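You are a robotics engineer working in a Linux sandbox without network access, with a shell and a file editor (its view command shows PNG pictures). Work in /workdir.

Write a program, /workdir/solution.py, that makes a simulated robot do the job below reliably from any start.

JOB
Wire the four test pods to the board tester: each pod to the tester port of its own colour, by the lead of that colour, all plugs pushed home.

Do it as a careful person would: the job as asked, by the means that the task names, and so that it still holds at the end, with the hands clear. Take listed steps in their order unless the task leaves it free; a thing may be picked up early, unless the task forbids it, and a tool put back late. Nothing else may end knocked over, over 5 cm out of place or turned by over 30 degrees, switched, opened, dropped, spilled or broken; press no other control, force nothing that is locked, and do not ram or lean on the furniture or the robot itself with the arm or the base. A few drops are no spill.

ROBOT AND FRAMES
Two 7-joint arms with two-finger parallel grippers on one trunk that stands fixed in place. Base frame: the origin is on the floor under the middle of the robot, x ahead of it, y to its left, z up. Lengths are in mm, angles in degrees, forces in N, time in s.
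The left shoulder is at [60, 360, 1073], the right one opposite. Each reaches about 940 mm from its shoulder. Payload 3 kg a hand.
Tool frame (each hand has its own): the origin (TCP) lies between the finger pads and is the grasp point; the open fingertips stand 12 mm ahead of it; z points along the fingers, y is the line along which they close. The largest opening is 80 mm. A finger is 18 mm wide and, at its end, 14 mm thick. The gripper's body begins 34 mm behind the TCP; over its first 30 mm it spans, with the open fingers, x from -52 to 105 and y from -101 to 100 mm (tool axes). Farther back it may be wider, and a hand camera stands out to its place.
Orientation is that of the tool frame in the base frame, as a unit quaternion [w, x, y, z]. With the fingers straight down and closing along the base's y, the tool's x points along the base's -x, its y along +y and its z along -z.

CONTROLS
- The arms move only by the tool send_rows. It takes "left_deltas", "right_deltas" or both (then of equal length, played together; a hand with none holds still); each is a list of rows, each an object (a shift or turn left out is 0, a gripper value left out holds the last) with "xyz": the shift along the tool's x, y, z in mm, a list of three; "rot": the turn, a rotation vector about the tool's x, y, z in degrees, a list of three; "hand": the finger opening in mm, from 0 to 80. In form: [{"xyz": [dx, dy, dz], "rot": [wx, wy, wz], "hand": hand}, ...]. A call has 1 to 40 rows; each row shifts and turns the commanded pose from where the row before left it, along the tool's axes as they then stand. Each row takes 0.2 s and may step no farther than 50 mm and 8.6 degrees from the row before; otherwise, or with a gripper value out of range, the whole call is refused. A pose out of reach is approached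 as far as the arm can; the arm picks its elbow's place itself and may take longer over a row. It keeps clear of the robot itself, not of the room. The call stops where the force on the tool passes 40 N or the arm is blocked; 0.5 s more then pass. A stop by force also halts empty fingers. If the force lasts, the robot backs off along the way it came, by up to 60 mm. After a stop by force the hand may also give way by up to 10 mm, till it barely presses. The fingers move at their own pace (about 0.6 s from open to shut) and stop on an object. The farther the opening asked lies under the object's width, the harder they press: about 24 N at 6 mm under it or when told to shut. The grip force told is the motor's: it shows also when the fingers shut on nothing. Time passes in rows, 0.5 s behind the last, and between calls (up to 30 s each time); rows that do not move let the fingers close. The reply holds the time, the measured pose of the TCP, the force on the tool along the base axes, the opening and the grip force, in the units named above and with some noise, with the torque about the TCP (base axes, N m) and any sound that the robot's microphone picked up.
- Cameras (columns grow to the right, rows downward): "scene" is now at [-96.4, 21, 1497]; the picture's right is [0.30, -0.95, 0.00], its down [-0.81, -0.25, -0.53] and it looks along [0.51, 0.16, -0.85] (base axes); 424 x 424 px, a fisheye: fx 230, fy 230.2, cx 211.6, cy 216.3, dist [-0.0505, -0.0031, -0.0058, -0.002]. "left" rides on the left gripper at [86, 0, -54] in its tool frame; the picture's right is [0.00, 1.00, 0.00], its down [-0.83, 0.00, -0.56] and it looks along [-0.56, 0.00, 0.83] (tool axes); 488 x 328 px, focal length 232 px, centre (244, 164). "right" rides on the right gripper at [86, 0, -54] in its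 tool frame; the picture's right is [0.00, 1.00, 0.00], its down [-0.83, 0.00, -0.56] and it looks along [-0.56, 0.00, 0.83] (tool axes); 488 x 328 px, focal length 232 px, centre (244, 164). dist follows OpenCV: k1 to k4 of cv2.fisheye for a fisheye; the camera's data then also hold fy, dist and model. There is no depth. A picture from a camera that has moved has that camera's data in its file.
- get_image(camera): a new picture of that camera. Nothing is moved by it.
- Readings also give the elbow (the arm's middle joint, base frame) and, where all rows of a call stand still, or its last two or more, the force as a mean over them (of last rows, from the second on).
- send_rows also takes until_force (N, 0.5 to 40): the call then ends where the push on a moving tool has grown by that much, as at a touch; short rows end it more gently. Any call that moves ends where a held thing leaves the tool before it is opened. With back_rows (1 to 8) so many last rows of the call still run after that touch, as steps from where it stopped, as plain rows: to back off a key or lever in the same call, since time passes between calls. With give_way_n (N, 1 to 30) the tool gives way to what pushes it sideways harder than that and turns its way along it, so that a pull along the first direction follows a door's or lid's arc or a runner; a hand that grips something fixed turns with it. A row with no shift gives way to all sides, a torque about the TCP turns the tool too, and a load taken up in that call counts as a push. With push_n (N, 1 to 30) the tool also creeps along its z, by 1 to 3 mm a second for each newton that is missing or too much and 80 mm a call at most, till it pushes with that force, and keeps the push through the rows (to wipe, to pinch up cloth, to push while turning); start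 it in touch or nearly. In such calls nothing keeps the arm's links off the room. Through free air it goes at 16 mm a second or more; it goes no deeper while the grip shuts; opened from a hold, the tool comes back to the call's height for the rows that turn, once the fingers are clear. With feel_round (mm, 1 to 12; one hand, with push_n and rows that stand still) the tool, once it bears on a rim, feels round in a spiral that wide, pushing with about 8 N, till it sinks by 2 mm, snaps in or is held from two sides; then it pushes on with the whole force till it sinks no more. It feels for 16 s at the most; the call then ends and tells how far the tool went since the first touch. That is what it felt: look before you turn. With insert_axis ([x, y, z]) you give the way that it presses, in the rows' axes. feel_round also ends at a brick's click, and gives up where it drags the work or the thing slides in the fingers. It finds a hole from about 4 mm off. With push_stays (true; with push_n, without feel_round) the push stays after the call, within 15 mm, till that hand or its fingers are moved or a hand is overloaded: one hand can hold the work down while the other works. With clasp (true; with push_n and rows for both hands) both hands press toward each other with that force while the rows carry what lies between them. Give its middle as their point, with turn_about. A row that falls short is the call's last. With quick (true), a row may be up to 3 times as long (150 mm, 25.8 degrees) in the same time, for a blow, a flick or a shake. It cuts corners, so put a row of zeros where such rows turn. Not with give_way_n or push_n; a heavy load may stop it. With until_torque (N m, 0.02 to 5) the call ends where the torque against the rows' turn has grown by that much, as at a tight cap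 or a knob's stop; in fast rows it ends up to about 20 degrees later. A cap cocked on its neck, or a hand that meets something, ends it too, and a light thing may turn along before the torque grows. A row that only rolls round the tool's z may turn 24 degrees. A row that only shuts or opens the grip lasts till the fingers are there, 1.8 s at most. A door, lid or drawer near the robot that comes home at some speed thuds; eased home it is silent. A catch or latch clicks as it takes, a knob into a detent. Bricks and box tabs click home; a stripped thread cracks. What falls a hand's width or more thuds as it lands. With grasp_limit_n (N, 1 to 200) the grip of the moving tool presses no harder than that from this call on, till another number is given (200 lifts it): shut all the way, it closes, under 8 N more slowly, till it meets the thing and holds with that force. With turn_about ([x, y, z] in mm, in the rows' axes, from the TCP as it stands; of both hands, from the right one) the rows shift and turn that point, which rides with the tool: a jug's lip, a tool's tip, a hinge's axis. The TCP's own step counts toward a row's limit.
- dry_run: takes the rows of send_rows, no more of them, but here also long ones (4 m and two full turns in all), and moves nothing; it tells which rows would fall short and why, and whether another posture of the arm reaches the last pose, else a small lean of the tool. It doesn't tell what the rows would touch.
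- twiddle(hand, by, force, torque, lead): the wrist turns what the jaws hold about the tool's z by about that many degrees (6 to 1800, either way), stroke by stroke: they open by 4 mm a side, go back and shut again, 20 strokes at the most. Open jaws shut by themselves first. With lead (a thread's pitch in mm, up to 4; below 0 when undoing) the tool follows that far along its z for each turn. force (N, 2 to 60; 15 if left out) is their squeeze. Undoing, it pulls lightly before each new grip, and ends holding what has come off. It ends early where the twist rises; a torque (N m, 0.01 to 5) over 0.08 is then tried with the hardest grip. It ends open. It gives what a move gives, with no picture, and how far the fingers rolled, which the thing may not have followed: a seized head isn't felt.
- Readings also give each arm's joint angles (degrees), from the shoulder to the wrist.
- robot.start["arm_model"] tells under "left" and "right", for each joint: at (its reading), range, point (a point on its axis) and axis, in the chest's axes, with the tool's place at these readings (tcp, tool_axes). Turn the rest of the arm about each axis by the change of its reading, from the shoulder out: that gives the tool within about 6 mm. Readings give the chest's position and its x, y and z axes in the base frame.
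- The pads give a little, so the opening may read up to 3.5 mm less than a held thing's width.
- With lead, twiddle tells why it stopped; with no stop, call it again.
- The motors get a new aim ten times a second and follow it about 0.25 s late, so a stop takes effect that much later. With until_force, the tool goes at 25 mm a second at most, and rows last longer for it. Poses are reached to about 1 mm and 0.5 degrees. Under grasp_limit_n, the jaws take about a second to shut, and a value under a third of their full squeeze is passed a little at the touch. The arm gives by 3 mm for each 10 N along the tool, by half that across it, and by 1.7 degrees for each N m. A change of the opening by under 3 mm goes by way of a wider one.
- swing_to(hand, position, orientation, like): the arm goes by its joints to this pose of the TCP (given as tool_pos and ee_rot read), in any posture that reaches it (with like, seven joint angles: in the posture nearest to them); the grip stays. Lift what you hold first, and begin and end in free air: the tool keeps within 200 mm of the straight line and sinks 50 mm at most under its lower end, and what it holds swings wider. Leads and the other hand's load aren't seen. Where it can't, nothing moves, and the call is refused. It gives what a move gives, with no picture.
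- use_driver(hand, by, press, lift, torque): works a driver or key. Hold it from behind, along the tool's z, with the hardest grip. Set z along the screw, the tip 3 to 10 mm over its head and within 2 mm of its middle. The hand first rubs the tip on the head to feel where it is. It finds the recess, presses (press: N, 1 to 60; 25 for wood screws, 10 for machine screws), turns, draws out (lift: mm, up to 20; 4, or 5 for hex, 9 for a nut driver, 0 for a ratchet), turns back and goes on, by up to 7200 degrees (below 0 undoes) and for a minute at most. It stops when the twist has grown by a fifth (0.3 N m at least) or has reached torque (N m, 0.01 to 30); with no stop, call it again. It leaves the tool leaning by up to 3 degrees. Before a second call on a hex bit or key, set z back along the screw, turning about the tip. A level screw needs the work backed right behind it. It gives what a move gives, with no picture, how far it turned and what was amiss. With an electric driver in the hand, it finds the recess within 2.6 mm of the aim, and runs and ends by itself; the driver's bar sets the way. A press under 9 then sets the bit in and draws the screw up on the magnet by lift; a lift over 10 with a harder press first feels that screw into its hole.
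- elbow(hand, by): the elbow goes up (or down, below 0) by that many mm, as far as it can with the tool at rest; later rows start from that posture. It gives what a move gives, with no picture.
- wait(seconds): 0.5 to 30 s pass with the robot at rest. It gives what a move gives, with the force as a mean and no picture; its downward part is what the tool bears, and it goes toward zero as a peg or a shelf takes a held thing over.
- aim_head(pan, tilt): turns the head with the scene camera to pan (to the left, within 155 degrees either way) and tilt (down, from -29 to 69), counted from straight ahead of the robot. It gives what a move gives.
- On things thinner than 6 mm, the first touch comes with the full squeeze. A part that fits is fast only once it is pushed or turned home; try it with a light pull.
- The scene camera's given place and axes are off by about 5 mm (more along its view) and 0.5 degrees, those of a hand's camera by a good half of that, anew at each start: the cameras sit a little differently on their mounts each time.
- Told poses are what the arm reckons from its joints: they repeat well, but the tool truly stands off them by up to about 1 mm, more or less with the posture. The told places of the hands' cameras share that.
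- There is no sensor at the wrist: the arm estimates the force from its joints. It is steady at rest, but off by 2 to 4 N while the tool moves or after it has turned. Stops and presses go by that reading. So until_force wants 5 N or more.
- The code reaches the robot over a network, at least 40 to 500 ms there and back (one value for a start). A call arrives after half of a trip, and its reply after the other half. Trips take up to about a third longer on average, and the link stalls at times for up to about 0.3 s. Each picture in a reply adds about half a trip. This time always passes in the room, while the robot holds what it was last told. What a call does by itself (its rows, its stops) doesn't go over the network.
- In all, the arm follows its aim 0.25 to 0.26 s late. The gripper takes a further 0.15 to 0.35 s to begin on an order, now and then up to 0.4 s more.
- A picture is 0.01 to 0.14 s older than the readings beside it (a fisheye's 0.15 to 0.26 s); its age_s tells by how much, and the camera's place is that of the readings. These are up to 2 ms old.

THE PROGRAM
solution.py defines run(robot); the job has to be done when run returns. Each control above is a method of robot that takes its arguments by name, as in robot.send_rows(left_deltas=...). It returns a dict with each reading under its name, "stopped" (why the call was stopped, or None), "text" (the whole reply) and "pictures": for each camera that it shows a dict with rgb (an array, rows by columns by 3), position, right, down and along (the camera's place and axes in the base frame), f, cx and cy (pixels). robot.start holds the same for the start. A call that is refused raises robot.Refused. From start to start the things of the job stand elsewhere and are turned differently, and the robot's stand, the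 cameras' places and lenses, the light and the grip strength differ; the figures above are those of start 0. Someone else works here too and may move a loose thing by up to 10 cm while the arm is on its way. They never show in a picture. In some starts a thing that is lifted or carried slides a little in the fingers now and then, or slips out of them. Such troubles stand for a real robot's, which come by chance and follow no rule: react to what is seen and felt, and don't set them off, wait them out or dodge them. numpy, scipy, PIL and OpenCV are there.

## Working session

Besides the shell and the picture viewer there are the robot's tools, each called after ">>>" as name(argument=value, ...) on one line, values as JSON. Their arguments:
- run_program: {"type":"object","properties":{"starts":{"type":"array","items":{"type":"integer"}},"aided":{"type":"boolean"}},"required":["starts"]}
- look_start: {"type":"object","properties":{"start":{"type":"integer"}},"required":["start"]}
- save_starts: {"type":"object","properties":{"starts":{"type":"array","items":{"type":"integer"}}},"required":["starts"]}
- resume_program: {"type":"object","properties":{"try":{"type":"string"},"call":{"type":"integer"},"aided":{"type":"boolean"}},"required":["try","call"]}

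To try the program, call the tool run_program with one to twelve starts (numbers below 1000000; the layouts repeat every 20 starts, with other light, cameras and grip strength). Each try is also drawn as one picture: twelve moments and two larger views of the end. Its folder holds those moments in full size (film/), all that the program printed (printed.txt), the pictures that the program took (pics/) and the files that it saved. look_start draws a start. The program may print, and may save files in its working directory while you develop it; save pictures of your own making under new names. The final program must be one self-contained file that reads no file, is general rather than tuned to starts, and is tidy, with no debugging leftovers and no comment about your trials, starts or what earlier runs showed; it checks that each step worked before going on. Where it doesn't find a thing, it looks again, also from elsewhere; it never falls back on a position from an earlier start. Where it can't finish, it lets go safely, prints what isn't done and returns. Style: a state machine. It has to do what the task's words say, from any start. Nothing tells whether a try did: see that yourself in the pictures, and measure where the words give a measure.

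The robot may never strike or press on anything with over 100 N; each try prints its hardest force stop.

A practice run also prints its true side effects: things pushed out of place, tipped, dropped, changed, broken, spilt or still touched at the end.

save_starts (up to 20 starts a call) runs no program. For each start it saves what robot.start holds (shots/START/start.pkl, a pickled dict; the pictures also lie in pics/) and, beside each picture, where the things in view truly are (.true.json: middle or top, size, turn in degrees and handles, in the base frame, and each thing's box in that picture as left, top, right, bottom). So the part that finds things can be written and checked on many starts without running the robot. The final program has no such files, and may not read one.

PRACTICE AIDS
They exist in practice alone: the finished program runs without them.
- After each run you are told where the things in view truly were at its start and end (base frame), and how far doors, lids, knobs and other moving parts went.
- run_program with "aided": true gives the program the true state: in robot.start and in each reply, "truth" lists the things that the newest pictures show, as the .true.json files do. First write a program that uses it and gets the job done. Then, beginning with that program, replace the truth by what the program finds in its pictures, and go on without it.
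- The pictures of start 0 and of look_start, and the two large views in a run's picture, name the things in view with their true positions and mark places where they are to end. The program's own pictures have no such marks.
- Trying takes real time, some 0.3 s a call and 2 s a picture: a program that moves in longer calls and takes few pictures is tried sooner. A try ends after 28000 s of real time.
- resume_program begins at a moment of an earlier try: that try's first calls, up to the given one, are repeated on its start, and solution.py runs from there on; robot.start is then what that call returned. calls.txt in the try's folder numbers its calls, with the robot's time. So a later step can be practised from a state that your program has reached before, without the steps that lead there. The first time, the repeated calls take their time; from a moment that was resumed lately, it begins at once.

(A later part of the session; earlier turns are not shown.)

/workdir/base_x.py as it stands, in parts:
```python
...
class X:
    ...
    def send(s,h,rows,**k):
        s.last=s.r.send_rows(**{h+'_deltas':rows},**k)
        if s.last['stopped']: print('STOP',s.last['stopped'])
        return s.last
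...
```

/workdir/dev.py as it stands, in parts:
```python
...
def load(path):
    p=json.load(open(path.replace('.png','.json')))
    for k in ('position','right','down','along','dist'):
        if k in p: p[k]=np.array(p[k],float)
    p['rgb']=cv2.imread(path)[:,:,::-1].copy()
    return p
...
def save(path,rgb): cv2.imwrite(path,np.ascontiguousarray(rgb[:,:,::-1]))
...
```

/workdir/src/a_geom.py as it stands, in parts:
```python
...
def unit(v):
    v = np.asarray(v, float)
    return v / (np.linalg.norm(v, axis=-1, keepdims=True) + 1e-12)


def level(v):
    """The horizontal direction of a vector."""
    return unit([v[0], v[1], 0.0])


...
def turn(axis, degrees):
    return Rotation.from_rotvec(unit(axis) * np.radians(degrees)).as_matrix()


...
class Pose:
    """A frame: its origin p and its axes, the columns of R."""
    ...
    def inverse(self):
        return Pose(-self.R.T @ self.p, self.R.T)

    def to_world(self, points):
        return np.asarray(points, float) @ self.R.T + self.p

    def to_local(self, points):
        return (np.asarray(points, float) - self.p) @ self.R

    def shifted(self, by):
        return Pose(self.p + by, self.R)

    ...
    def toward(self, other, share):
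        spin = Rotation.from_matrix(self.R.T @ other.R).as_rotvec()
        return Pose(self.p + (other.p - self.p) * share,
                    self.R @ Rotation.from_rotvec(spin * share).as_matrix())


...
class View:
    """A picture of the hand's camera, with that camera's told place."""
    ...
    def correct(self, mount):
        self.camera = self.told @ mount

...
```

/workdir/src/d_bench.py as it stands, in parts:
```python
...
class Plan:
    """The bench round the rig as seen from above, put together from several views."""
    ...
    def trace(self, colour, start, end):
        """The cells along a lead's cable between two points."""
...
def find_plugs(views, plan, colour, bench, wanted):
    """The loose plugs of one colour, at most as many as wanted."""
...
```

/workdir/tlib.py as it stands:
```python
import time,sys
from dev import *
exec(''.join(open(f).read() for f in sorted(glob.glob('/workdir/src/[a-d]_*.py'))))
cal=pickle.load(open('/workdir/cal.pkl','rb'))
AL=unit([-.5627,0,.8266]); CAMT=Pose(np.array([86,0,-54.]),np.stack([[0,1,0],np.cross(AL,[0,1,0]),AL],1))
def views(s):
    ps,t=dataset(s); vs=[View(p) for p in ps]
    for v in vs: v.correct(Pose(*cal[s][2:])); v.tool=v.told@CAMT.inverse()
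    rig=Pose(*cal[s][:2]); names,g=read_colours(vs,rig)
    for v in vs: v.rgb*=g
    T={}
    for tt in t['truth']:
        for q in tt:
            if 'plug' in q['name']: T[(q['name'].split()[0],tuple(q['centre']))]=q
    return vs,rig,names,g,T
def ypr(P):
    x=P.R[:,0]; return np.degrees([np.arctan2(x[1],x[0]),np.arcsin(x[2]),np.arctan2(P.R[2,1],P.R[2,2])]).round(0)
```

```bash
cd /workdir && cat base_x.py exp_head.py; cat solution.py | head -120; cat dev.py show.sh crop.py mont.py; ls runs | head -50
```

```text
import numpy as np, cv2, pickle, time
from scipy.spatial.transform import Rotation as Rot
def qR(q): return Rot.from_quat([q[1],q[2],q[3],q[0]]).as_matrix()
def Rq(R):
    q=Rot.from_matrix(R).as_quat(); return [float(q[3]),float(q[0]),float(q[1]),float(q[2])]
def unit(v): v=np.asarray(v,float); return v/np.linalg.norm(v)
def frame(z,y):
    z=unit(z); y=np.asarray(y,float); y=unit(y-z*(y@z)); return np.stack([np.cross(y,z),y,z],1)
class X:
    def __init__(s,robot): s.r=robot; s.last=robot.start; s.n=0; s.log=[]
    def pose(s,h): return np.array(s.last[h+'_tool_pos'],float),qR(s.last[h+'_ee_rot'])
    def rows(s,h,p,R,step=40,astep=8,hand=None,frm=None):
        p0,R0=frm or s.pose(h); p=np.asarray(p,float)
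        rv=Rot.from_matrix(R0.T@R).as_rotvec()
        n=max(1,int(np.ceil(np.linalg.norm(p-p0)/step)),int(np.ceil(np.degrees(np.linalg.norm(rv))/astep)))
        out=[]
        for i in range(n):
            Ri=R0@Rot.from_rotvec(rv*i/n).as_matrix()
            row={'xyz':(Ri.T@(p-p0)/n).tolist(),'rot':np.degrees(rv/n).tolist()}
            if hand is not None: row['hand']=hand
            out.append(row)
        return out
    def send(s,h,rows,**k):
        s.last=s.r.send_rows(**{h+'_deltas':rows},**k)
        if s.last['stopped']: print('STOP',s.last['stopped'])
        return s.last
    def move(s,h,p,R=None,step=40,astep=8,hand=None,**k):
        if R is None: R=s.pose(h)[1]
        rows=s.rows(h,p,R,step,astep,hand)
        for i in range(0,len(rows),40): s.send(h,rows[i:i+40],**k)
        q,Q=s.pose(h)
        print('move',h,np.round(p,1),'err',np.round(q-p,1),round(np.degrees(Rot.from_matrix(Q.T@R).magnitude()),2),'F',s.last[h+'_contact_force'],'w',s.last[h+'_width'],'J',s.last[h+'_joint angles'],'t',s.last['time_s'])
    def grip(s,h,w,**k):
        s.send(h,[{'hand':w}],**k); print('grip',h,w,s.last[h+'_width'],s.last[h+'_finger_force'])
    def pic(s,c,name=None):
        r=s.r.get_image(camera=c); s.n+=1
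        if name: pickle.dump(r,open(name+'.pkl','wb'))
        return r
U=unit([1,-1,0]);V=unit([1,1,0]);Z=np.array([0,0,1.])
def B(u,v,z): return u*U+v*V+z*Z
CAM=np.array([86,0,-54.]); AL=unit([-.5627,0,.8266])
def campose(c,look,right):
    """tool pose that puts the hand camera at c looking along look"""
    look=unit(look); y=unit(np.asarray(right,float)-look*(look@right)); down=np.cross(look,y)
    Rc=np.stack([y,down,look],1)
    Tc=np.stack([[0,1,0],np.cross(AL,[0,1,0]),AL],1)
    R=Rc@Tc.T
    return np.asarray(c)-R@CAM,R
import numpy as np, cv2, pickle, time
from scipy.spatial.transform import Rotation as Rot
def qR(q): return Rot.from_quat([q[1],q[2],q[3],q[0]]).as_matrix()
def Rq(R):
    q=Rot.from_matrix(R).as_quat(); return [float(q[3]),float(q[0]),float(q[1]),float(q[2])]
def unit(v): v=np.asarray(v,float); return v/np.linalg.norm(v)
def frame(z,y):
    z=unit(z); y=np.asarray(y,float); y=unit(y-z*(y@z)); return np.stack([np.cross(y,z),y,z],1)
class X:
    def __init__(s,robot): s.r=robot; s.last=robot.start; s.n=0; s.log=[]
    def pose(s,h): return np.array(s.last[h+'_tool_pos'],float),qR(s.last[h+'_ee_rot'])
    def rows(s,h,p,R,step=40,astep=8,hand=None,frm=None):
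        p0,R0=frm or s.pose(h); p=np.asarray(p,float)
        rv=Rot.from_matrix(R0.T@R).as_rotvec()
        n=max(1,int(np.ceil(np.linalg.norm(p-p0)/step)),int(np.ceil(np.degrees(np.linalg.norm(rv))/astep)))
        out=[]
        for i in range(n):
            Ri=R0@Rot.from_rotvec(rv*i/n).as_matrix()
            row={'xyz':(Ri.T@(p-p0)/n).tolist(),'rot':np.degrees(rv/n).tolist()}
            if hand is not None: row['hand']=hand
            out.append(row)
        return out
    def send(s,h,rows,**k):
        s.last=s.r.send_rows(**{h+'_deltas':rows},**k)
        if s.last['stopped']: print('STOP',s.last['stopped'])
        return s.last
    def move(s,h,p,R=None,step=40,astep=8,hand=None,**k):
        if R is None: R=s.pose(h)[1]
        rows=s.rows(h,p,R,step,astep,hand)
        for i in range(0,len(rows),40): s.send(h,rows[i:i+40],**k)
        q,Q=s.pose(h)
        print('move',h,np.round(p,1),'err',np.round(q-p,1),round(np.degrees(Rot.from_matrix(Q.T@R).magnitude()),2),'F',s.last[h+'_contact_force'],'w',s.last[h+'_width'],'J',s.last[h+'_joint angles'],'t',s.last['time_s'])
    def grip(s,h,w,**k):
        s.send(h,[{'hand':w}],**k); print('grip',h,w,s.last[h+'_width'],s.last[h+'_finger_force'])
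    def pic(s,c,name=None):
        r=s.r.get_image(camera=c); s.n+=1
        if name: pickle.dump(r,open(name+'.pkl','wb'))
        return r
U=unit([1,-1,0]);V=unit([1,1,0]);Z=np.array([0,0,1.])
def B(u,v,z): return u*U+v*V+z*Z
CAM=np.array([86,0,-54.]); AL=unit([-.5627,0,.8266])
def campose(c,look,right):
    """tool pose that puts the hand camera at c looking along look"""
    look=unit(look); y=unit(np.asarray(right,float)-look*(look@right)); down=np.cross(look,y)
    Rc=np.stack([y,down,look],1)
    Tc=np.stack([[0,1,0],np.cross(AL,[0,1,0]),AL],1)
    R=Rc@Tc.T
    return np.asarray(c)-R@CAM,R
def truth(x,n='yellow plug'):
    for t in x.last.get('truth',[]):
        if n in t['name']:
            c=np.array(t['centre']); print('   ',t['name'],round(c@U,1),round(c@V,1),c[2],t['yaw'],t['tilt'])
def st(x,h,tag=''):
    p,R=x.pose(h); F=np.array(x.last[h+'_contact_force']); print(tag,'uvz',round(p@U,1),round(p@V,1),p[2],'F',round(F@U,1),round(F@V,1),F[2],'w',x.last[h+'_width'],x.last['stopped'] and x.last['stopped'][:150],[l for l in x.last['text'].split('\n') if 'sound' in l or 'click' in l or 'felt' in l])
import numpy as np, cv2, pickle, time
from scipy.spatial.transform import Rotation as Rot
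def qR(q): return Rot.from_quat([q[1],q[2],q[3],q[0]]).as_matrix()
def Rq(R):
    q=Rot.from_matrix(R).as_quat(); return [float(q[3]),float(q[0]),float(q[1]),float(q[2])]
def unit(v): v=np.asarray(v,float); return v/np.linalg.norm(v)
def frame(z,y):
    z=unit(z); y=np.asarray(y,float); y=unit(y-z*(y@z)); return np.stack([np.cross(y,z),y,z],1)
class X:
    def __init__(s,robot): s.r=robot; s.last=robot.start; s.n=0; s.log=[]
    def pose(s,h): return np.array(s.last[h+'_tool_pos'],float),qR(s.last[h+'_ee_rot'])
    def rows(s,h,p,R,step=40,astep=8,hand=None,frm=None):
        p0,R0=frm or s.pose(h); p=np.asarray(p,float)
        rv=Rot.from_matrix(R0.T@R).as_rotvec()
        n=max(1,int(np.ceil(np.linalg.norm(p-p0)/step)),int(np.ceil(np.degrees(np.linalg.norm(rv))/astep)))
        out=[]
        for i in range(n):
            Ri=R0@Rot.from_rotvec(rv*i/n).as_matrix()
            row={'xyz':(Ri.T@(p-p0)/n).tolist(),'rot':np.degrees(rv/n).tolist()}
            if hand is not None: row['hand']=hand
            out.append(row)
        return out
    def send(s,h,rows,**k):
        s.last=s.r.send_rows(**{h+'_deltas':rows},**k)
        if s.last['stopped']: print('STOP',s.last['stopped'])
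        return s.last
    def move(s,h,p,R=None,step=40,astep=8,hand=None,**k):
        if R is None: R=s.pose(h)[1]
        rows=s.rows(h,p,R,step,astep,hand)
        for i in range(0,len(rows),40): s.send(h,rows[i:i+40],**k)
        q,Q=s.pose(h)
        print('move',h,np.round(p,1),'err',np.round(q-p,1),round(np.degrees(Rot.from_matrix(Q.T@R).magnitude()),2),'F',s.last[h+'_contact_force'],'w',s.last[h+'_width'],'J',s.last[h+'_joint angles'],'t',s.last['time_s'])
    def grip(s,h,w,**k):
        s.send(h,[{'hand':w}],**k); print('grip',h,w,s.last[h+'_width'],s.last[h+'_finger_force'])
    def pic(s,c,name=None):
        r=s.r.get_image(camera=c); s.n+=1
        if name: pickle.dump(r,open(name+'.pkl','wb'))
        return r
U=unit([1,-1,0]);V=unit([1,1,0]);Z=np.array([0,0,1.])
def B(u,v,z): return u*U+v*V+z*Z
CAM=np.array([86,0,-54.]); AL=unit([-.5627,0,.8266])
def campose(c,look,right):
    """tool pose that puts the hand camera at c looking along look"""
    look=unit(look); y=unit(np.asarray(right,float)-look*(look@right)); down=np.cross(look,y)
    Rc=np.stack([y,down,look],1)
    Tc=np.stack([[0,1,0],np.cross(AL,[0,1,0]),AL],1)
    R=Rc@Tc.T
    return np.asarray(c)-R@CAM,R
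def truth(x,n='yellow plug'):
    for t in x.last.get('truth',[]):
        if n in t['name']:
            c=np.array(t['centre']); print('   ',t['name'],round(c@U,1),round(c@V,1),c[2],t['yaw'],t['tilt'])
def st(x,h,tag=''):
    p,R=x.pose(h); F=np.array(x.last[h+'_contact_force']); print(tag,'uvz',round(p@U,1),round(p@V,1),p[2],'F',round(F@U,1),round(F@V,1),F[2],'w',x.last[h+'_width'],x.last['stopped'] and x.last['stopped'][:150],[l for l in x.last['text'].split('\n') if 'sound' in l or 'click' in l or 'felt' in l])
import json
def ori(al,a,roll=0):
    al=np.radians(al); z=a*np.sin(al)-Z*np.cos(al); xx=a*np.cos(al)+Z*np.sin(al)
    return Rot.from_rotvec(a*np.radians(roll)).as_matrix()@np.stack([xx,np.cross(z,xx),z],1)
def run(robot):
    x=X(robot); h='right'
    br=[t for t in robot.start['truth'] if t['name']=='hand brush'][0]['centre']
    d=np.array(br)-[650,340,799]; uc=274+d@U; vr=512+d@V
    T=[]
    def shot(c,R):
        p=np.asarray(c)-R@CAM
        x.send(h,x.rows(h,p,R)+[{},{}]); e=np.linalg.norm(x.pose(h)[0]-p)
        if e>3: print('short',len(T),round(e),x.last['right_joint angles'])
        T.append(x.pic(h)['truth'])
    x.send('left',x.rows('left',[330,560,1130],x.pose('left')[1]))
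    X0=np.array([1.,0,0])
    shot([370,-100,1180],ori(0,-X0))
    shot([400,100,1180],ori(5,-X0))
    shot(B(uc,vr-150,1090),ori(12,-V))
    for du in (160,0,-160): shot(B(uc+du,vr-110,965),ori(10,-V))
    shot(B(uc-120,vr-40,985),ori(25,-U))
    shot(B(uc+20,vr-40,985),ori(25,-U))
    shot(B(uc,vr-190,910),ori(-25,-V))
    shot(B(uc-20,vr-40,985),ori(25,U))
    shot(B(uc+120,vr-40,985),ori(25,U))
    json.dump({'uc':uc,'vr':vr,'truth':T},open('truth.json','w'))
import numpy as np,cv2,json,pickle,glob,os
def load(path):
    p=json.load(open(path.replace('.png','.json')))
    for k in ('position','right','down','along','dist'):
        if k in p: p[k]=np.array(p[k],float)
    p['rgb']=cv2.imread(path)[:,:,::-1].copy()
    return p
def proj(p,P):
    d=np.asarray(P,float)-p['position']
    x,y,z=d@p['right'],d@p['down'],d@p['along']
    if p.get('model')=='fisheye':
        r=np.hypot(x,y)+1e-9; t=np.arctan2(r,z); k=p['dist']
        td=t*(1+k[0]*t**2+k[1]*t**4+k[2]*t**6+k[3]*t**8)
        return np.stack([p['cx']+p['f']*td*x/r,p['cy']+p['fy']*td*y/r],-1)
    z=np.where(z>1,z,1e-3)
    return np.stack([p['cx']+p['f']*x/z,p['cy']+p['f']*y/z],-1)
def ray(p,uv):
    uv=np.asarray(uv,float)
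    return p['along']+((uv[...,0]-p['cx'])/p['f'])[...,None]*p['right']+((uv[...,1]-p['cy'])/p['f'])[...,None]*p['down']
def hit(p,uv,z):
    r=ray(p,uv); return p['position']+r*((z-p['position'][2])/r[...,2])[...,None]
def tri(ps,uvs):
    A=np.zeros((3,3));b=np.zeros(3)
    for p,uv in zip(ps,uvs):
        r=ray(p,uv); r/=np.linalg.norm(r); M=np.eye(3)-np.outer(r,r); A+=M; b+=M@p['position']
    X=np.linalg.solve(A,b)
    return X,[np.round(proj(p,X)-uv,2).tolist() for p,uv in zip(ps,uvs)]
def rect(p,o,U,V,ur,vr,res):
    us=np.arange(ur[0],ur[1],res); vs=np.arange(vr[1],vr[0],-res)
    P=np.asarray(o,float)+us[None,:,None]*np.asarray(U)+vs[:,None,None]*np.asarray(V)
    m=proj(p,P).astype(np.float32)
    return cv2.remap(p['rgb'],m[...,0],m[...,1],cv2.INTER_CUBIC)
def save(path,rgb): cv2.imwrite(path,np.ascontiguousarray(rgb[:,:,::-1]))
def grid(img,ur,vr,res,step=10,lab=20):
    img=np.ascontiguousarray(img.copy()); ov=img.copy()
    for u in np.arange(np.ceil(ur[0]/step)*step,ur[1],step):
        x=int(round((u-ur[0])/res)); cv2.line(ov,(x,0),(x,img.shape[0]),(255,0,255),1)
    for v in np.arange(np.ceil(vr[0]/step)*step,vr[1],step):
        y=int(round((vr[1]-v)/res)); cv2.line(ov,(0,y),(img.shape[1],y),(255,0,255),1)
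    img=cv2.addWeighted(img,.65,ov,.35,0)
    for u in np.arange(np.ceil(ur[0]/lab)*lab,ur[1],lab): cv2.putText(img,str(int(u)),(int((u-ur[0])/res)+2,12),0,.4,(0,255,255),1)
    for v in np.arange(np.ceil(vr[0]/lab)*lab,vr[1],lab): cv2.putText(img,str(int(v)),(2,int((vr[1]-v)/res)-2),0,.4,(0,255,255),1)
    return img
U=np.array([1,-1,0])/2**.5;V=np.array([1,1,0])/2**.5;Z=np.array([0,0,1.])
def dataset(s):
    d=(glob.glob(f'/workdir/runs/009_start{s}/')+glob.glob(f'/workdir/runs/010_start{s}/'))[0]
    fs=sorted(f for f in glob.glob(d+'pics/*right.png') if '/000_' not in f)
    return [load(f) for f in fs],json.load(open(d+'truth.json'))
#!/bin/bash
# show.sh run cols scale [from] [count] [pattern]
d=$(ls -d /workdir/runs/$1*/ | head -1)pics; cd $d
python3 /workdir/mont.py /workdir/v/a.png $2 $3 $(ls *.png | grep -v '^000' | grep "${6:-png}" | tail -n +${4:-1} | head -${5:-12})
ls *.png | grep -v '^000' | grep "${6:-png}"| tail -n +${4:-1} | head -${5:-12} | tr '\n' ' '
import sys,cv2,numpy as np,glob
# crop.py run scale cols name:x0,y0,x1,y1 ...
d=glob.glob('/workdir/runs/%s*/'%sys.argv[1])[0]+'pics/'; s=float(sys.argv[2]); cols=int(sys.argv[3]); ims=[]
for a in sys.argv[4:]:
    n,b=a.split(':'); b=[int(v) for v in b.split(',')]
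    im=cv2.imread(glob.glob(d+n+'*.png')[0])[b[1]:b[3],b[0]:b[2]]
    ims.append(cv2.resize(im,None,fx=s,fy=s,interpolation=cv2.INTER_CUBIC))
h=max(i.shape[0] for i in ims); w=max(i.shape[1] for i in ims); rows=(len(ims)+cols-1)//cols
M=np.zeros((rows*h,cols*w,3),np.uint8)
for k,i in enumerate(ims): M[k//cols*h:k//cols*h+i.shape[0],k%cols*w:k%cols*w+i.shape[1]]=i
cv2.imwrite('/workdir/v/a.png',M)
import sys,cv2,numpy as np
def mont(files,out,cols,scale=1.0):
    ims=[cv2.imread(f) for f in files]
    ims=[cv2.resize(i,None,fx=scale,fy=scale,interpolation=cv2.INTER_CUBIC) for i in ims]
    h=max(i.shape[0] for i in ims); w=max(i.shape[1] for i in ims)
    rows=(len(ims)+cols-1)//cols
    M=np.zeros((rows*h,cols*w,3),np.uint8)
    for k,i in enumerate(ims):
        M[k//cols*h:k//cols*h+i.shape[0],k%cols*w:k%cols*w+i.shape[1]]=i
    cv2.imwrite(out,M)
if __name__=='__main__':
    mont(sys.argv[4:],sys.argv[1],int(sys.argv[2]),float(sys.argv[3]))
002_start0
003_start0
004_start0
005_start0
006_start0
007_start0
008_start0
009_start0
009_start1
009_start2
009_start3
009_start4
009_start5
009_start6
009_start7
009_start8
009_start9
010_start10
010_start11
010_start12
010_start13
010_start14
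010_start15
010_start16
010_start17
010_start18
010_start19
```

View /workdir/v/a.png

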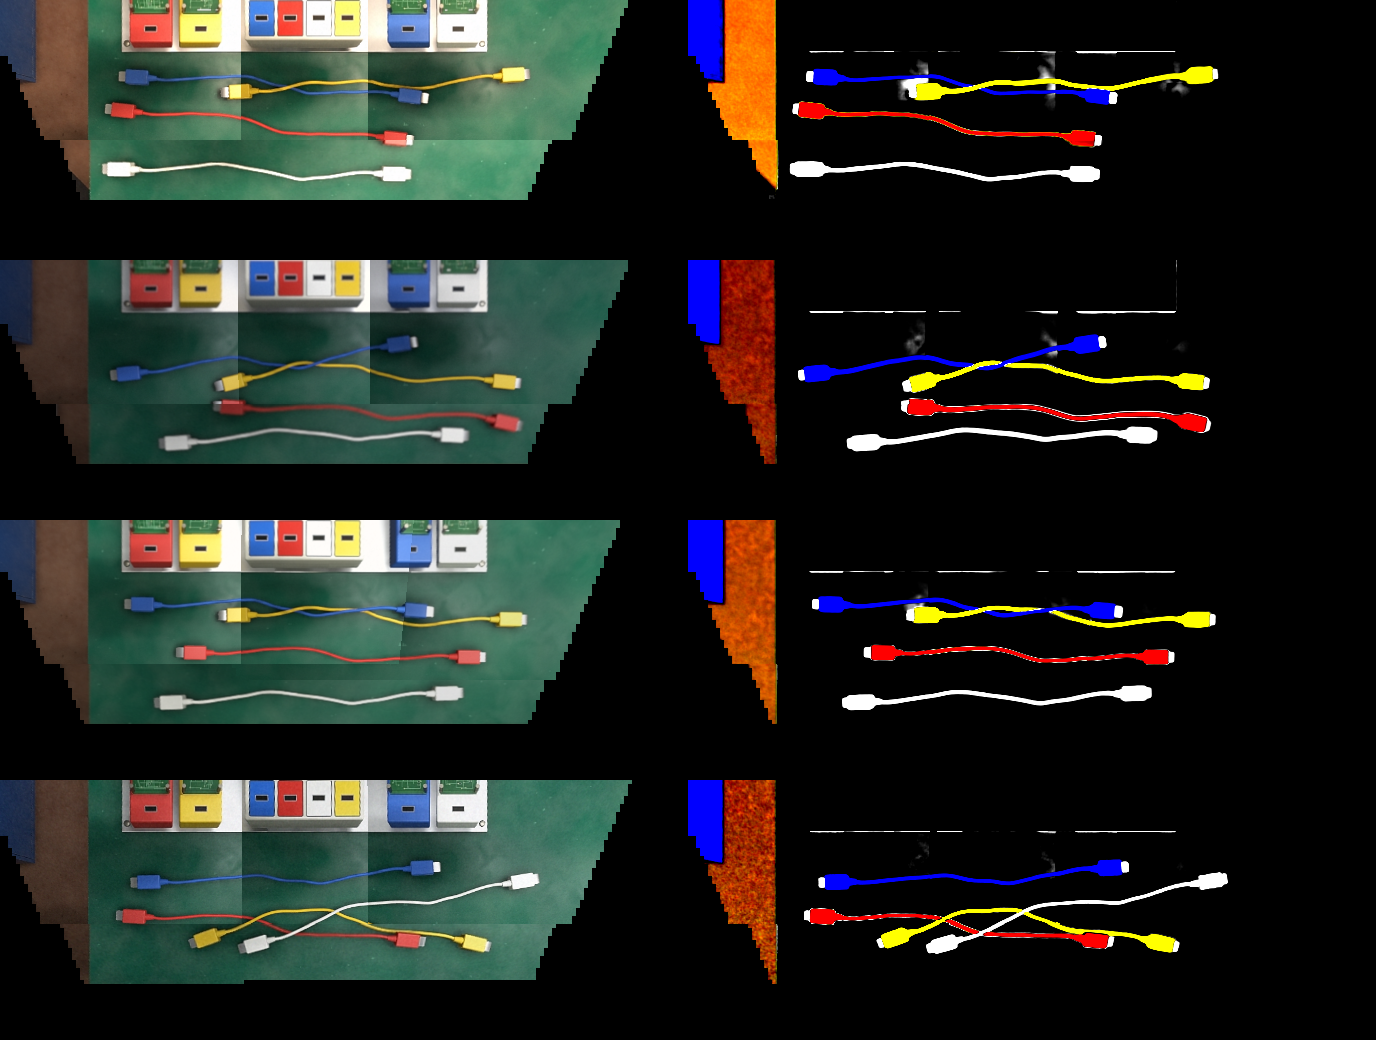

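View /workdir/start0/pics/000_scene.png

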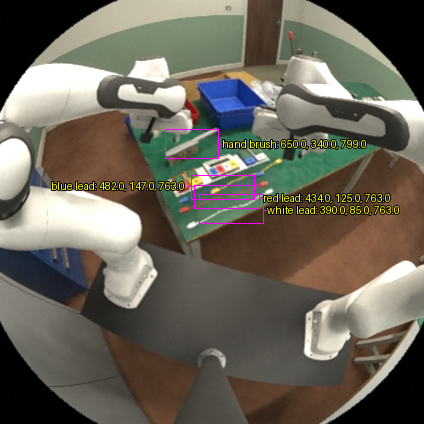

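```bash
cd /workdir && grep -il "dry\|fall short" runs/00[2-8]*/printed.txt runs/00[2-8]*/calls.txt; grep -h -i -m3 "short" runs/00[2-8]*/printed.txt | cut -c1-600 | head; ls runs/006_start0; head -c 1500 runs/006_start0/calls.txt; python3 - <<'E'
import pickle
s=pickle.load(open('/workdir/shots/0/start.pkl','rb'))
print(s.keys()); print(s['arm_model']['right'])
E
```

```text
calls.txt
film
film.png
pics
printed.txt
solution.py
1 1.0 s send_rows
2 5.0 s send_rows
3 5.1 s get_image
4 7.4 s send_rows
5 8.7 s send_rows
6 8.8 s get_image
7 9.8 s send_rows
8 11.3 s send_rows
9 11.4 s get_image
10 11.6 s get_image
11 12.5 s send_rows
12 13.7 s send_rows
13 13.8 s get_image
14 15.4 s send_rows
15 15.5 s get_image
16 15.7 s get_image
17 20.3 s send_rows
18 20.4 s get_image
19 20.6 s get_image
20 21.7 s send_rows
21 21.8 s get_image
22 21.9 s get_image
23 23.1 s wait
24 24.4 s send_rows
25 25.6 s send_rows
26 27.8 s send_rows
27 29.4 s send_rows
28 30.6 s send_rows
29 31.8 s send_rows
30 34.0 s send_rows
31 35.6 s send_rows
32 36.8 s send_rows
33 38.0 s send_rows
34 40.2 s send_rows
35 41.8 s send_rows
36 43.0 s send_rows
37 44.2 s send_rows
38 46.4 s send_rows
39 48.0 s send_rows
40 49.2 s send_rows
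41 50.5 s send_rows
42 52.7 s send_rows
43 54.3 s send_rows
44 55.5 s send_rows
45 56.7 s send_rows
46 58.9 s send_rows
47 60.5 s send_rows
48 61.7 s send_rows
49 62.9 s send_rows
50 65.1 s send_rows
51 66.7 s send_rows
52 67.9 s send_rows
53 69.1 s send_rows
54 71.3 s send_rows
55 73.0 s send_rows
56 74.2 s send_rows
57 75.4 s send_rows
58 77.6 s send_rows
59 79.2 s send_rows
60 80.4 s send_rows
61 81.6 s send_rows
62 83.8 s send_rows
63 85.4 s send_rows
64 86.6 s send_rows
65 87.8 s send_rows
66 90.0 s send_rows
67 91.6 s send_rows
68 92.8 s send_rows
69 94.0 s send_rows
70 96.2 s send_rows
71 97.8 s send_rows
72 99.1 s send_rows
73 100.3 s send_rows
74 102.5 s send_rows
75 104.1 s send_rows
76 104.2 s get_imadict_keys(['stopped', 'text', 'time_s', 'left_tool_pos', 'left_ee_rot', 'left_contact_force', 'left_torque', 'left_width', 'left_finger_force', 'left_joint angles', 'left_elbow', 'right_tool_pos', 'right_ee_rot', 'right_contact_force', 'right_torque', 'right_width', 'right_finger_force', 'right_joint angles', 'right_elbow', 'chest position', 'chest axes', 'head pan, tilt', 'pictures', 'arm_model'])
{'at': [36.96, -12.98, 5.52, 130.93, 1.41, 62.01, 41.7], 'range': [[-164.0, 164.0], [-99.0, 99.0], [-164.0, 164.0], [6.0, 174.0], [-164.0, 164.0], [-33.0, 179.0], [-209.0, 119.0]], 'point': [[60.0, -360.0, 0.0], [60.0, -360.0, 0.0], [3.3, -402.7, 307.9], [62.5, -348.2, 326.4], [343.3, -95.5, 218.9], [343.3, -95.5, 218.9], [409.0, -37.0, 111.9]], 'axis': [[0.0, 0.0, 1.0], [-0.6013, 0.7991, 0.0], [-0.1795, -0.1351, 0.9744], [-0.6733, 0.7391, -0.0216], [0.6595, 0.5871, -0.4694], [-0.6649, 0.747, 0.0002], [-0.0001, 0.0001, -1.0]], 'slides': [False, False, False, False, False, False, False], 'tcp': [409.0, -37.0, 11.9], 'tool_axes': [[-1.0, 0.0004, 0.0001], [0.0004, 1.0, 0.0001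], [-0.0001, 0.0001, -1.0]]}
```

```bash
cd /workdir && cp solution.py exp_collect.py && cat base_x.py > solution.py && cat >> solution.py <<'E'
def run(robot):
    x=X(robot); h='right'
    r=robot.dry_run(right_deltas=[{'xyz':[-100,0,0]},{'xyz':[-500,0,0]},{'xyz':[500,0,0]}]); print({k:v for k,v in r.items() if 'left' not in k})
    r=robot.dry_run(right_deltas=[{'xyz':[-100,0,0]}]); print({k:v for k,v in r.items() if 'left' not in k})
    r=robot.dry_run(right_deltas=[{'rot':[0,0,100]},{'rot':[0,0,100]}]); print(r['text'])
    r=robot.dry_run(right_deltas=[{'rot':[0,0,-100]},{'rot':[0,0,-100]},{'rot':[0,0,-100]}]); print(r['text'])
    r=x.send(h,[{'xyz':[-40,0,0]}]*12); print({k:v for k,v in r.items() if 'left' not in k and k!='text'}, r['text'][-400:])
    r=x.send(h,[{'xyz':[40,0,0]}]*12); print(r['right_tool_pos'],r['right_ee_rot'],r['stopped'])
    r=x.send(h,[{'rot':[0,0,20]}]*10); print(r['right_tool_pos'],r['right_ee_rot'],r['right_joint angles'],r['stopped'],r['text'][-300:])
    r=x.send(h,[{'rot':[0,0,-20]}]*10); print(r['right_tool_pos'],r['right_ee_rot'],r['right_joint angles'],r['stopped'])
E
```

```text
(no output)
```

>>> run_program(starts=[0])

```text
start 0: the program ran to its end; ended at 12 s after 8 calls; force stops 0; side effects: none; picture: runs/011_start0/film.png
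truly, at the start (base frame, mm): white lead middle [390.0, 85.0, 763.0]; white plug middle [508.0, -38.0, 765.0], turned -136.0 degrees; red lead middle [434.0, 125.0, 763.0]; red plug middle [326.0, 257.0, 765.0], turned -141.0 degrees; red plug middle [541.0, -8.0, 765.0], turned -141.0 degrees; yellow lead middle [573.0, 58.0, 763.0]; yellow plug middle [445.0, 171.0, 766.0], turned -132.0 degrees; yellow plug middle [701.0, -55.0, 765.0], turned -132.0 degrees; blue lead middle [482.0, 147.0, 763.0]; blue plug middle [368.0, 274.0, 765.0], turned -138.0 degrees; blue plug middle [592.0, 17.0, 765.0], turned -143.0 degrees; hand brush middle [650.0, 340.0, 799.0], turned 143.0 degrees
truly, at the end (base frame, mm): white lead middle [390.0, 85.0, 763.0]; white plug middle [271.0, 208.0, 765.0], turned -136.0 degrees; white plug middle [508.0, -38.0, 765.0], turned -136.0 degrees; red lead middle [434.0, 125.0, 763.0]; red plug middle [326.0, 257.0, 765.0], turned -141.0 degrees; red plug middle [541.0, -8.0, 765.0], turned -141.0 degrees; yellow lead middle [573.0, 58.0, 763.0]; yellow plug middle [445.0, 171.0, 766.0], turned -132.0 degrees; yellow plug middle [701.0, -55.0, 765.0], turned -132.0 degrees; blue lead middle [482.0, 147.0, 763.0]; blue plug middle [368.0, 274.0, 765.0], turned -138.0 degrees; blue plug middle [592.0, 17.0, 765.0], turned -143.0 degrees; hand brush middle [650.0, 340.0, 799.0], turned 143.0 degrees
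{'stopped': None, 'text': 'right hand would fall short: row 2, 3 (row 2: the arm is stretched; short by 246.0 mm and 0.0 degrees; another posture of the arm reaches the last pose)', 'right hand would fall short': 'row 2, 3 (row 2: the arm is stretched; short by 246.0 mm and 0.0 degrees; another posture of the arm reaches the last pose)', 'pictures': {}}
{'stopped': None, 'text': 'every row is in reach', 'every row is in reach': '', 'pictures': {}}
right hand would fall short: row 2 (row 2: joint 2, 7 at its end (1 is at the shoulder); short by 2.0 mm and 70.0 degrees; another posture of the arm reaches the last pose)
every row is in reach
{'stopped': None, 'time_s': 3.0, 'right_tool_pos': [762.5, -37.1, 1085.3], 'right_ee_rot': [0.001, 0.0, 1.0, 0.001], 'right_contact_force': [-0.6, -0.8, 1.3], 'right_torque': [0.05, -0.09, 0.06], 'right_width': 80.0, 'right_finger_force': 0.1, 'right_joint angles': [24.9, 56.0, -0.6, 29.8, 0.6, 94.1, 24.5], 'right_elbow': [340.2, -231.0, 1181.1], 'right hand out of reach, approached as far as the arm can': 'row 9 (row 9: the arm is stretched; short by 6.0 mm and 0.0 degrees)', "right joints allow a turn about the tool's z of": [90.0, -240.0], 'chest position': [-0.1, -0.0, 1073.1], 'chest axes': [[1.0, 0.0, 0.0001], [0.0, 1.0, -0.0001], [-0.0001, 0.0001, 1.0]], 'head pan, tilt': [17.3, 58.0], 'pictures': {}} 0.6, 29.8, 0.6, 94.1, 24.5]
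right_elbow: [340.2, -231.0, 1181.1]
right hand out of reach, approached as far as the arm can: row 9 (row 9: the arm is stretched; short by 6.0 mm and 0.0 degrees)
right joints allow a turn about the tool's z of: [90.0, -240.0]
chest position: [-0.1, -0.0, 1073.1]
chest axes: [[1.0, 0.0, 0.0001], [0.0, 1.0, -0.0001], [-0.0001, 0.0001, 1.0]]
head pan, tilt: [17.3, 58.0]
[281.9, -37.3, 1084.8] [0.001, 0.0, 1.0, 0.0] None
[282.8, -37.2, 1084.2] [0.0, 0.836, 0.548, -0.001] [-30.0, -78.8, 58.8, 138.6, 58.6, 101.0, 118.6] None d as far as the arm can: row 6 (row 6: the arm would meet the robot's body; short by 0.0 mm and 7.0 degrees)
right joints allow a turn about the tool's z of: [0.0, -360.0]
chest position: [0.0, -0.0, 1073.1]
chest axes: [[1.0, 0.0, 0.0], [0.0, 1.0, 0.0], [0.0, 0.0, 1.0]]
head pan, tilt: [17.3, 58.0]
[282.2, -37.0, 1085.0] [0.0, -0.687, 0.727, 0.003] [0.8, -42.7, 47.1, 142.9, 31.7, 72.1, -58.4] None
```

```bash
cd /workdir
cat > src/e_arm.py <<'E'


# ---------------------------------------------------------------- the arm

SHOULDER = np.array([60.0, -360.0, 1073.0])
STRETCH = 708.0


class Setback(Exception):
    """A step has not worked."""


def in_reach(tool):
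    """Whether the wrist stays near enough to the shoulder."""
    flange = tool.to_world([0.0, 0.0, -207.0])
    inward = tool.R @ unit((SHOULDER - flange) @ tool.R * [1, 1, 0])
    return np.linalg.norm(flange + 88.0 * inward - SHOULDER) < STRETCH


def swivel(tool):
    """The heading of the camera's side, counted on from the wrist's end stop."""
    arm, heading = tool.p - SHOULDER, np.cross(UP, tool.R[:, 1])
    stop = np.degrees(np.arctan2(arm[1], arm[0])) + 45.0
    return (np.degrees(np.arctan2(heading[1], heading[0])) - stop) % 360.0 + stop


def glide(start, goals, step, spin):
    """Rows that lead through the goals in straight lines, never turning across the end stop."""
    rows, last = [], start
    for goal in goals:
        swing = swivel(goal) - swivel(start)
        unswung = Pose(goal.p, turn(UP, -swing) @ goal.R)
        distance, tilt = start.gap(unswung)
        count = int(np.ceil(max(distance / step, (abs(swing) + tilt) / spin, 1.0)))
        for share in np.arange(1, count + 1) / count:
            pose = start.toward(unswung, share)
            pose = Pose(pose.p, turn(UP, swing * share) @ pose.R)
            delta, last = last.inverse() @ pose, pose
            rows.append({"xyz": delta.p.tolist(), "rot": Rotation.from_matrix(delta.R).as_rotvec(degrees=True).tolist()})
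        start = goal
    return rows


def tool_pose(reply, hand):
    return Pose(np.array(reply[f"{hand}_tool_pos"], float),
                Rotation.from_quat(np.roll(reply[f"{hand}_ee_rot"], -1)).as_matrix())


class Arm:
    """The right arm with its gripper and camera."""

    def __init__(self, robot):
        self.robot = robot
        self.reply = robot.start
        self.aim = self.pose
        self.camera = self.pose.inverse() @ View(robot.start["pictures"]["right"]).told
        self.mount = ORIGIN
        self.gains = np.ones(3, np.float32)

    @property
    def pose(self):
        return tool_pose(self.reply, "right")

    @property
    def opening(self):
        return self.reply["right_width"]

    def send(self, rows, goal, **options):
        """Plays rows that end at `goal`. Returns why they ended early, or None."""
        for first in range(0, len(rows), 40):
            self.reply = self.robot.send_rows(right_deltas=rows[first:first + 40], **options)
            short = [key for key in self.reply if "out of reach" in key]
            if self.reply["stopped"] or short:
                self.aim = self.pose
                return self.reply["stopped"] or short[0]
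        self.aim = goal
        return None

    def move(self, *goals, step=40.0, spin=8.0, opening=None):
        rows = glide(self.aim, goals, step, spin) + [{}]
        if opening is not None:
            rows[0]["hand"] = opening
        why = self.send(rows, goals[-1])
        if why:
            raise Setback(f"a move ended early: {why}")

    def touch(self, goal, force):
        """Creeps toward `goal`. Returns whether something was met on the way."""
        return self.send(glide(self.aim, [goal], 4.0, 4.0), goal, until_force=force) is not None

    def grip(self, opening):
        self.send([{"hand": opening}, {}], self.aim)

    def reaches(self, *goals):
        if not all(in_reach(goal) for goal in goals):
            return False
        reply = self.robot.dry_run(right_deltas=glide(self.aim, goals, 200.0, 40.0))
        return not any("fall short" in key for key in reply)

    def look(self):
        view = View(self.robot.get_image(camera="right")["pictures"]["right"])
        view.tool, view.opening = view.told @ self.camera.inverse(), self.opening
        view.rgb *= self.gains
        view.correct(self.mount)
        return view

    def look_from(self, place, axes):
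        """A picture with the camera at `place`, or as near to it as the arm reaches."""
        tool = Pose(place - axes @ self.camera.p, axes)
        while not in_reach(tool):
            tool = tool.shifted(10.0 * level(SHOULDER - tool.p))
        self.send(glide(self.aim, [tool], 45.0, 8.0) + [{}, {}], tool)
        return self.look()
E
cat > t_trace.py <<'E'
from tlib import *
ims=[]
for s in range(20):
    vs,rig,names,g,T=views(s); t0=time.time()
    use=[vs[k] for k in (3,4,5)]+[vs[2]]
    plan=Plan(use,rig,4.0); msg=''
    im=plan.rgb.clip(0,255).astype(np.uint8).copy()
    for c in COLOURS:
        f=[p for sc,p in find_plugs(use,plan,c,rig.p[2],2)[:2]]
        cells=plan.trace(c,*(p.to_world(TAIL_END) for p in f))
        own=plan.maps[c][cells]; other=np.max([plan.maps[o][cells] for o in COLOURS if o!=c],0)
        msg+=f' {c}: len {len(own)} gap {(own<.3).sum()} cov {np.clip(other-own,0,1).sum():.1f} y {np.mean([rig.to_local(p.p)[1] for p in f]):.0f}|'
    print(s,msg,'%.1f'%(time.time()-t0))
    ims.append(im[::-1][105:290,80:570])
M=np.vstack([np.hstack(ims[i:i+4]) for i in range(0,20,4)]); save('v/a.png',M)
E
python3 t_trace.py
```

```text
0  red: len 235 gap 0 cov 0.0 y -111| yellow: len 235 gap 0 cov 0.0 y -60| blue: len 235 gap 7 cov 5.6 y -64| white: len 235 gap 0 cov 0.0 y -170| 4.7
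1  red: len 237 gap 0 cov 0.0 y -136| yellow: len 235 gap 0 cov 0.0 y -84| blue: len 235 gap 0 cov 0.0 y -66| white: len 238 gap 7 cov 0.1 y -152| 4.0
2  red: len 233 gap 0 cov 0.0 y -132| yellow: len 235 gap 0 cov 0.0 y -91| blue: len 235 gap 0 cov 0.0 y -58| white: len 228 gap 3 cov 3.0 y -130| 3.3
3  red: len 235 gap 0 cov 0.0 y -149| yellow: len 232 gap 5 cov 5.0 y -108| blue: len 232 gap 4 cov 3.7 y -79| white: len 236 gap 0 cov 0.0 y -179| 3.2
4  red: len 236 gap 0 cov 0.0 y -144| yellow: len 235 gap 0 cov 0.0 y -73| blue: len 236 gap 0 cov 0.0 y -62| white: len 235 gap 0 cov 0.0 y -182| 3.0
5  red: len 235 gap 0 cov 0.0 y -124| yellow: len 234 gap 14 cov 11.8 y -77| blue: len 236 gap 5 cov 4.4 y -65| white: len 235 gap 0 cov 0.0 y -178| 3.9
6  red: len 235 gap 0 cov 0.0 y -132| yellow: len 236 gap 0 cov 0.0 y -93| blue: len 236 gap 0 cov 0.0 y -51| white: len 235 gap 0 cov 0.0 y -183| 3.2
7  red: len 233 gap 6 cov 4.7 y -88| yellow: len 233 gap 0 cov 0.0 y -116| blue: len 235 gap 15 cov 14.1 y -76| white: len 235 gap 0 cov 0.0 y -182| 3.4
8  red: len 237 gap 0 cov 0.0 y -128| yellow: len 234 gap 0 cov 0.0 y -66| blue: len 234 gap 17 cov 0.0 y -53| white: len 236 gap 0 cov 0.0 y -176| 5.6
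9  red: len 235 gap 8 cov 7.4 y -141| yellow: len 230 gap 2 cov 2.0 y -156| blue: len 236 gap 0 cov 0.0 y -74| white: len 229 gap 0 cov 0.0 y -122| 3.5
10  red: len 236 gap 0 cov 0.0 y -140| yellow: len 231 gap 5 cov 4.9 y -70| blue: len 234 gap 0 cov 0.0 y -78| white: len 235 gap 0 cov 0.0 y -182| 4.0
11  red: len 235 gap 0 cov 0.0 y -139| yellow: len 235 gap 0 cov 0.0 y -96| blue: len 236 gap 0 cov 0.0 y -64| white: len 235 gap 0 cov 0.0 y -157| 3.1
12  red: len 235 gap 0 cov 0.0 y -137| yellow: len 235 gap 0 cov 0.0 y -49| blue: len 235 gap 0 cov 0.0 y -95| white: len 235 gap 0 cov 0.0 y -191| 3.3
13  red: len 235 gap 0 cov 0.0 y -129| yellow: len 235 gap 0 cov 0.0 y -61| blue: len 237 gap 0 cov 0.0 y -47| white: len 236 gap 0 cov 0.0 y -167| 3.6
14  red: len 235 gap 6 cov 5.8 y -143| yellow: len 236 gap 0 cov 0.0 y -100| blue: len 236 gap 0 cov 0.0 y -59| white: len 231 gap 0 cov 0.0 y -148| 3.2
15  red: len 233 gap 0 cov 0.0 y -155| yellow: len 236 gap 0 cov 0.0 y -85| blue: len 236 gap 0 cov 0.0 y -44| white: len 238 gap 3 cov 3.0 y -147| 2.7
16  red: len 233 gap 0 cov 0.0 y -151| yellow: len 236 gap 0 cov 0.0 y -88| blue: len 236 gap 0 cov 0.0 y -55| white: len 233 gap 2 cov 2.0 y -150| 4.6
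17  red: len 236 gap 0 cov 0.0 y -132| yellow: len 236 gap 0 cov 0.0 y -88| blue: len 236 gap 0 cov 0.0 y -48| white: len 235 gap 0 cov 0.0 y -181| 4.2
18  red: len 236 gap 0 cov 0.0 y -129| yellow: len 236 gap 0 cov 0.0 y -88| blue: len 236 gap 0 cov 0.0 y -45| white: len 235 gap 0 cov 0.0 y -175| 4.6
19  red: len 233 gap 0 cov 0.0 y -111| yellow: len 234 gap 0 cov 0.0 y -72| blue: len 236 gap 8 cov 5.8 y -48| white: len 235 gap 0 cov 0.0 y -179| 3.6
```

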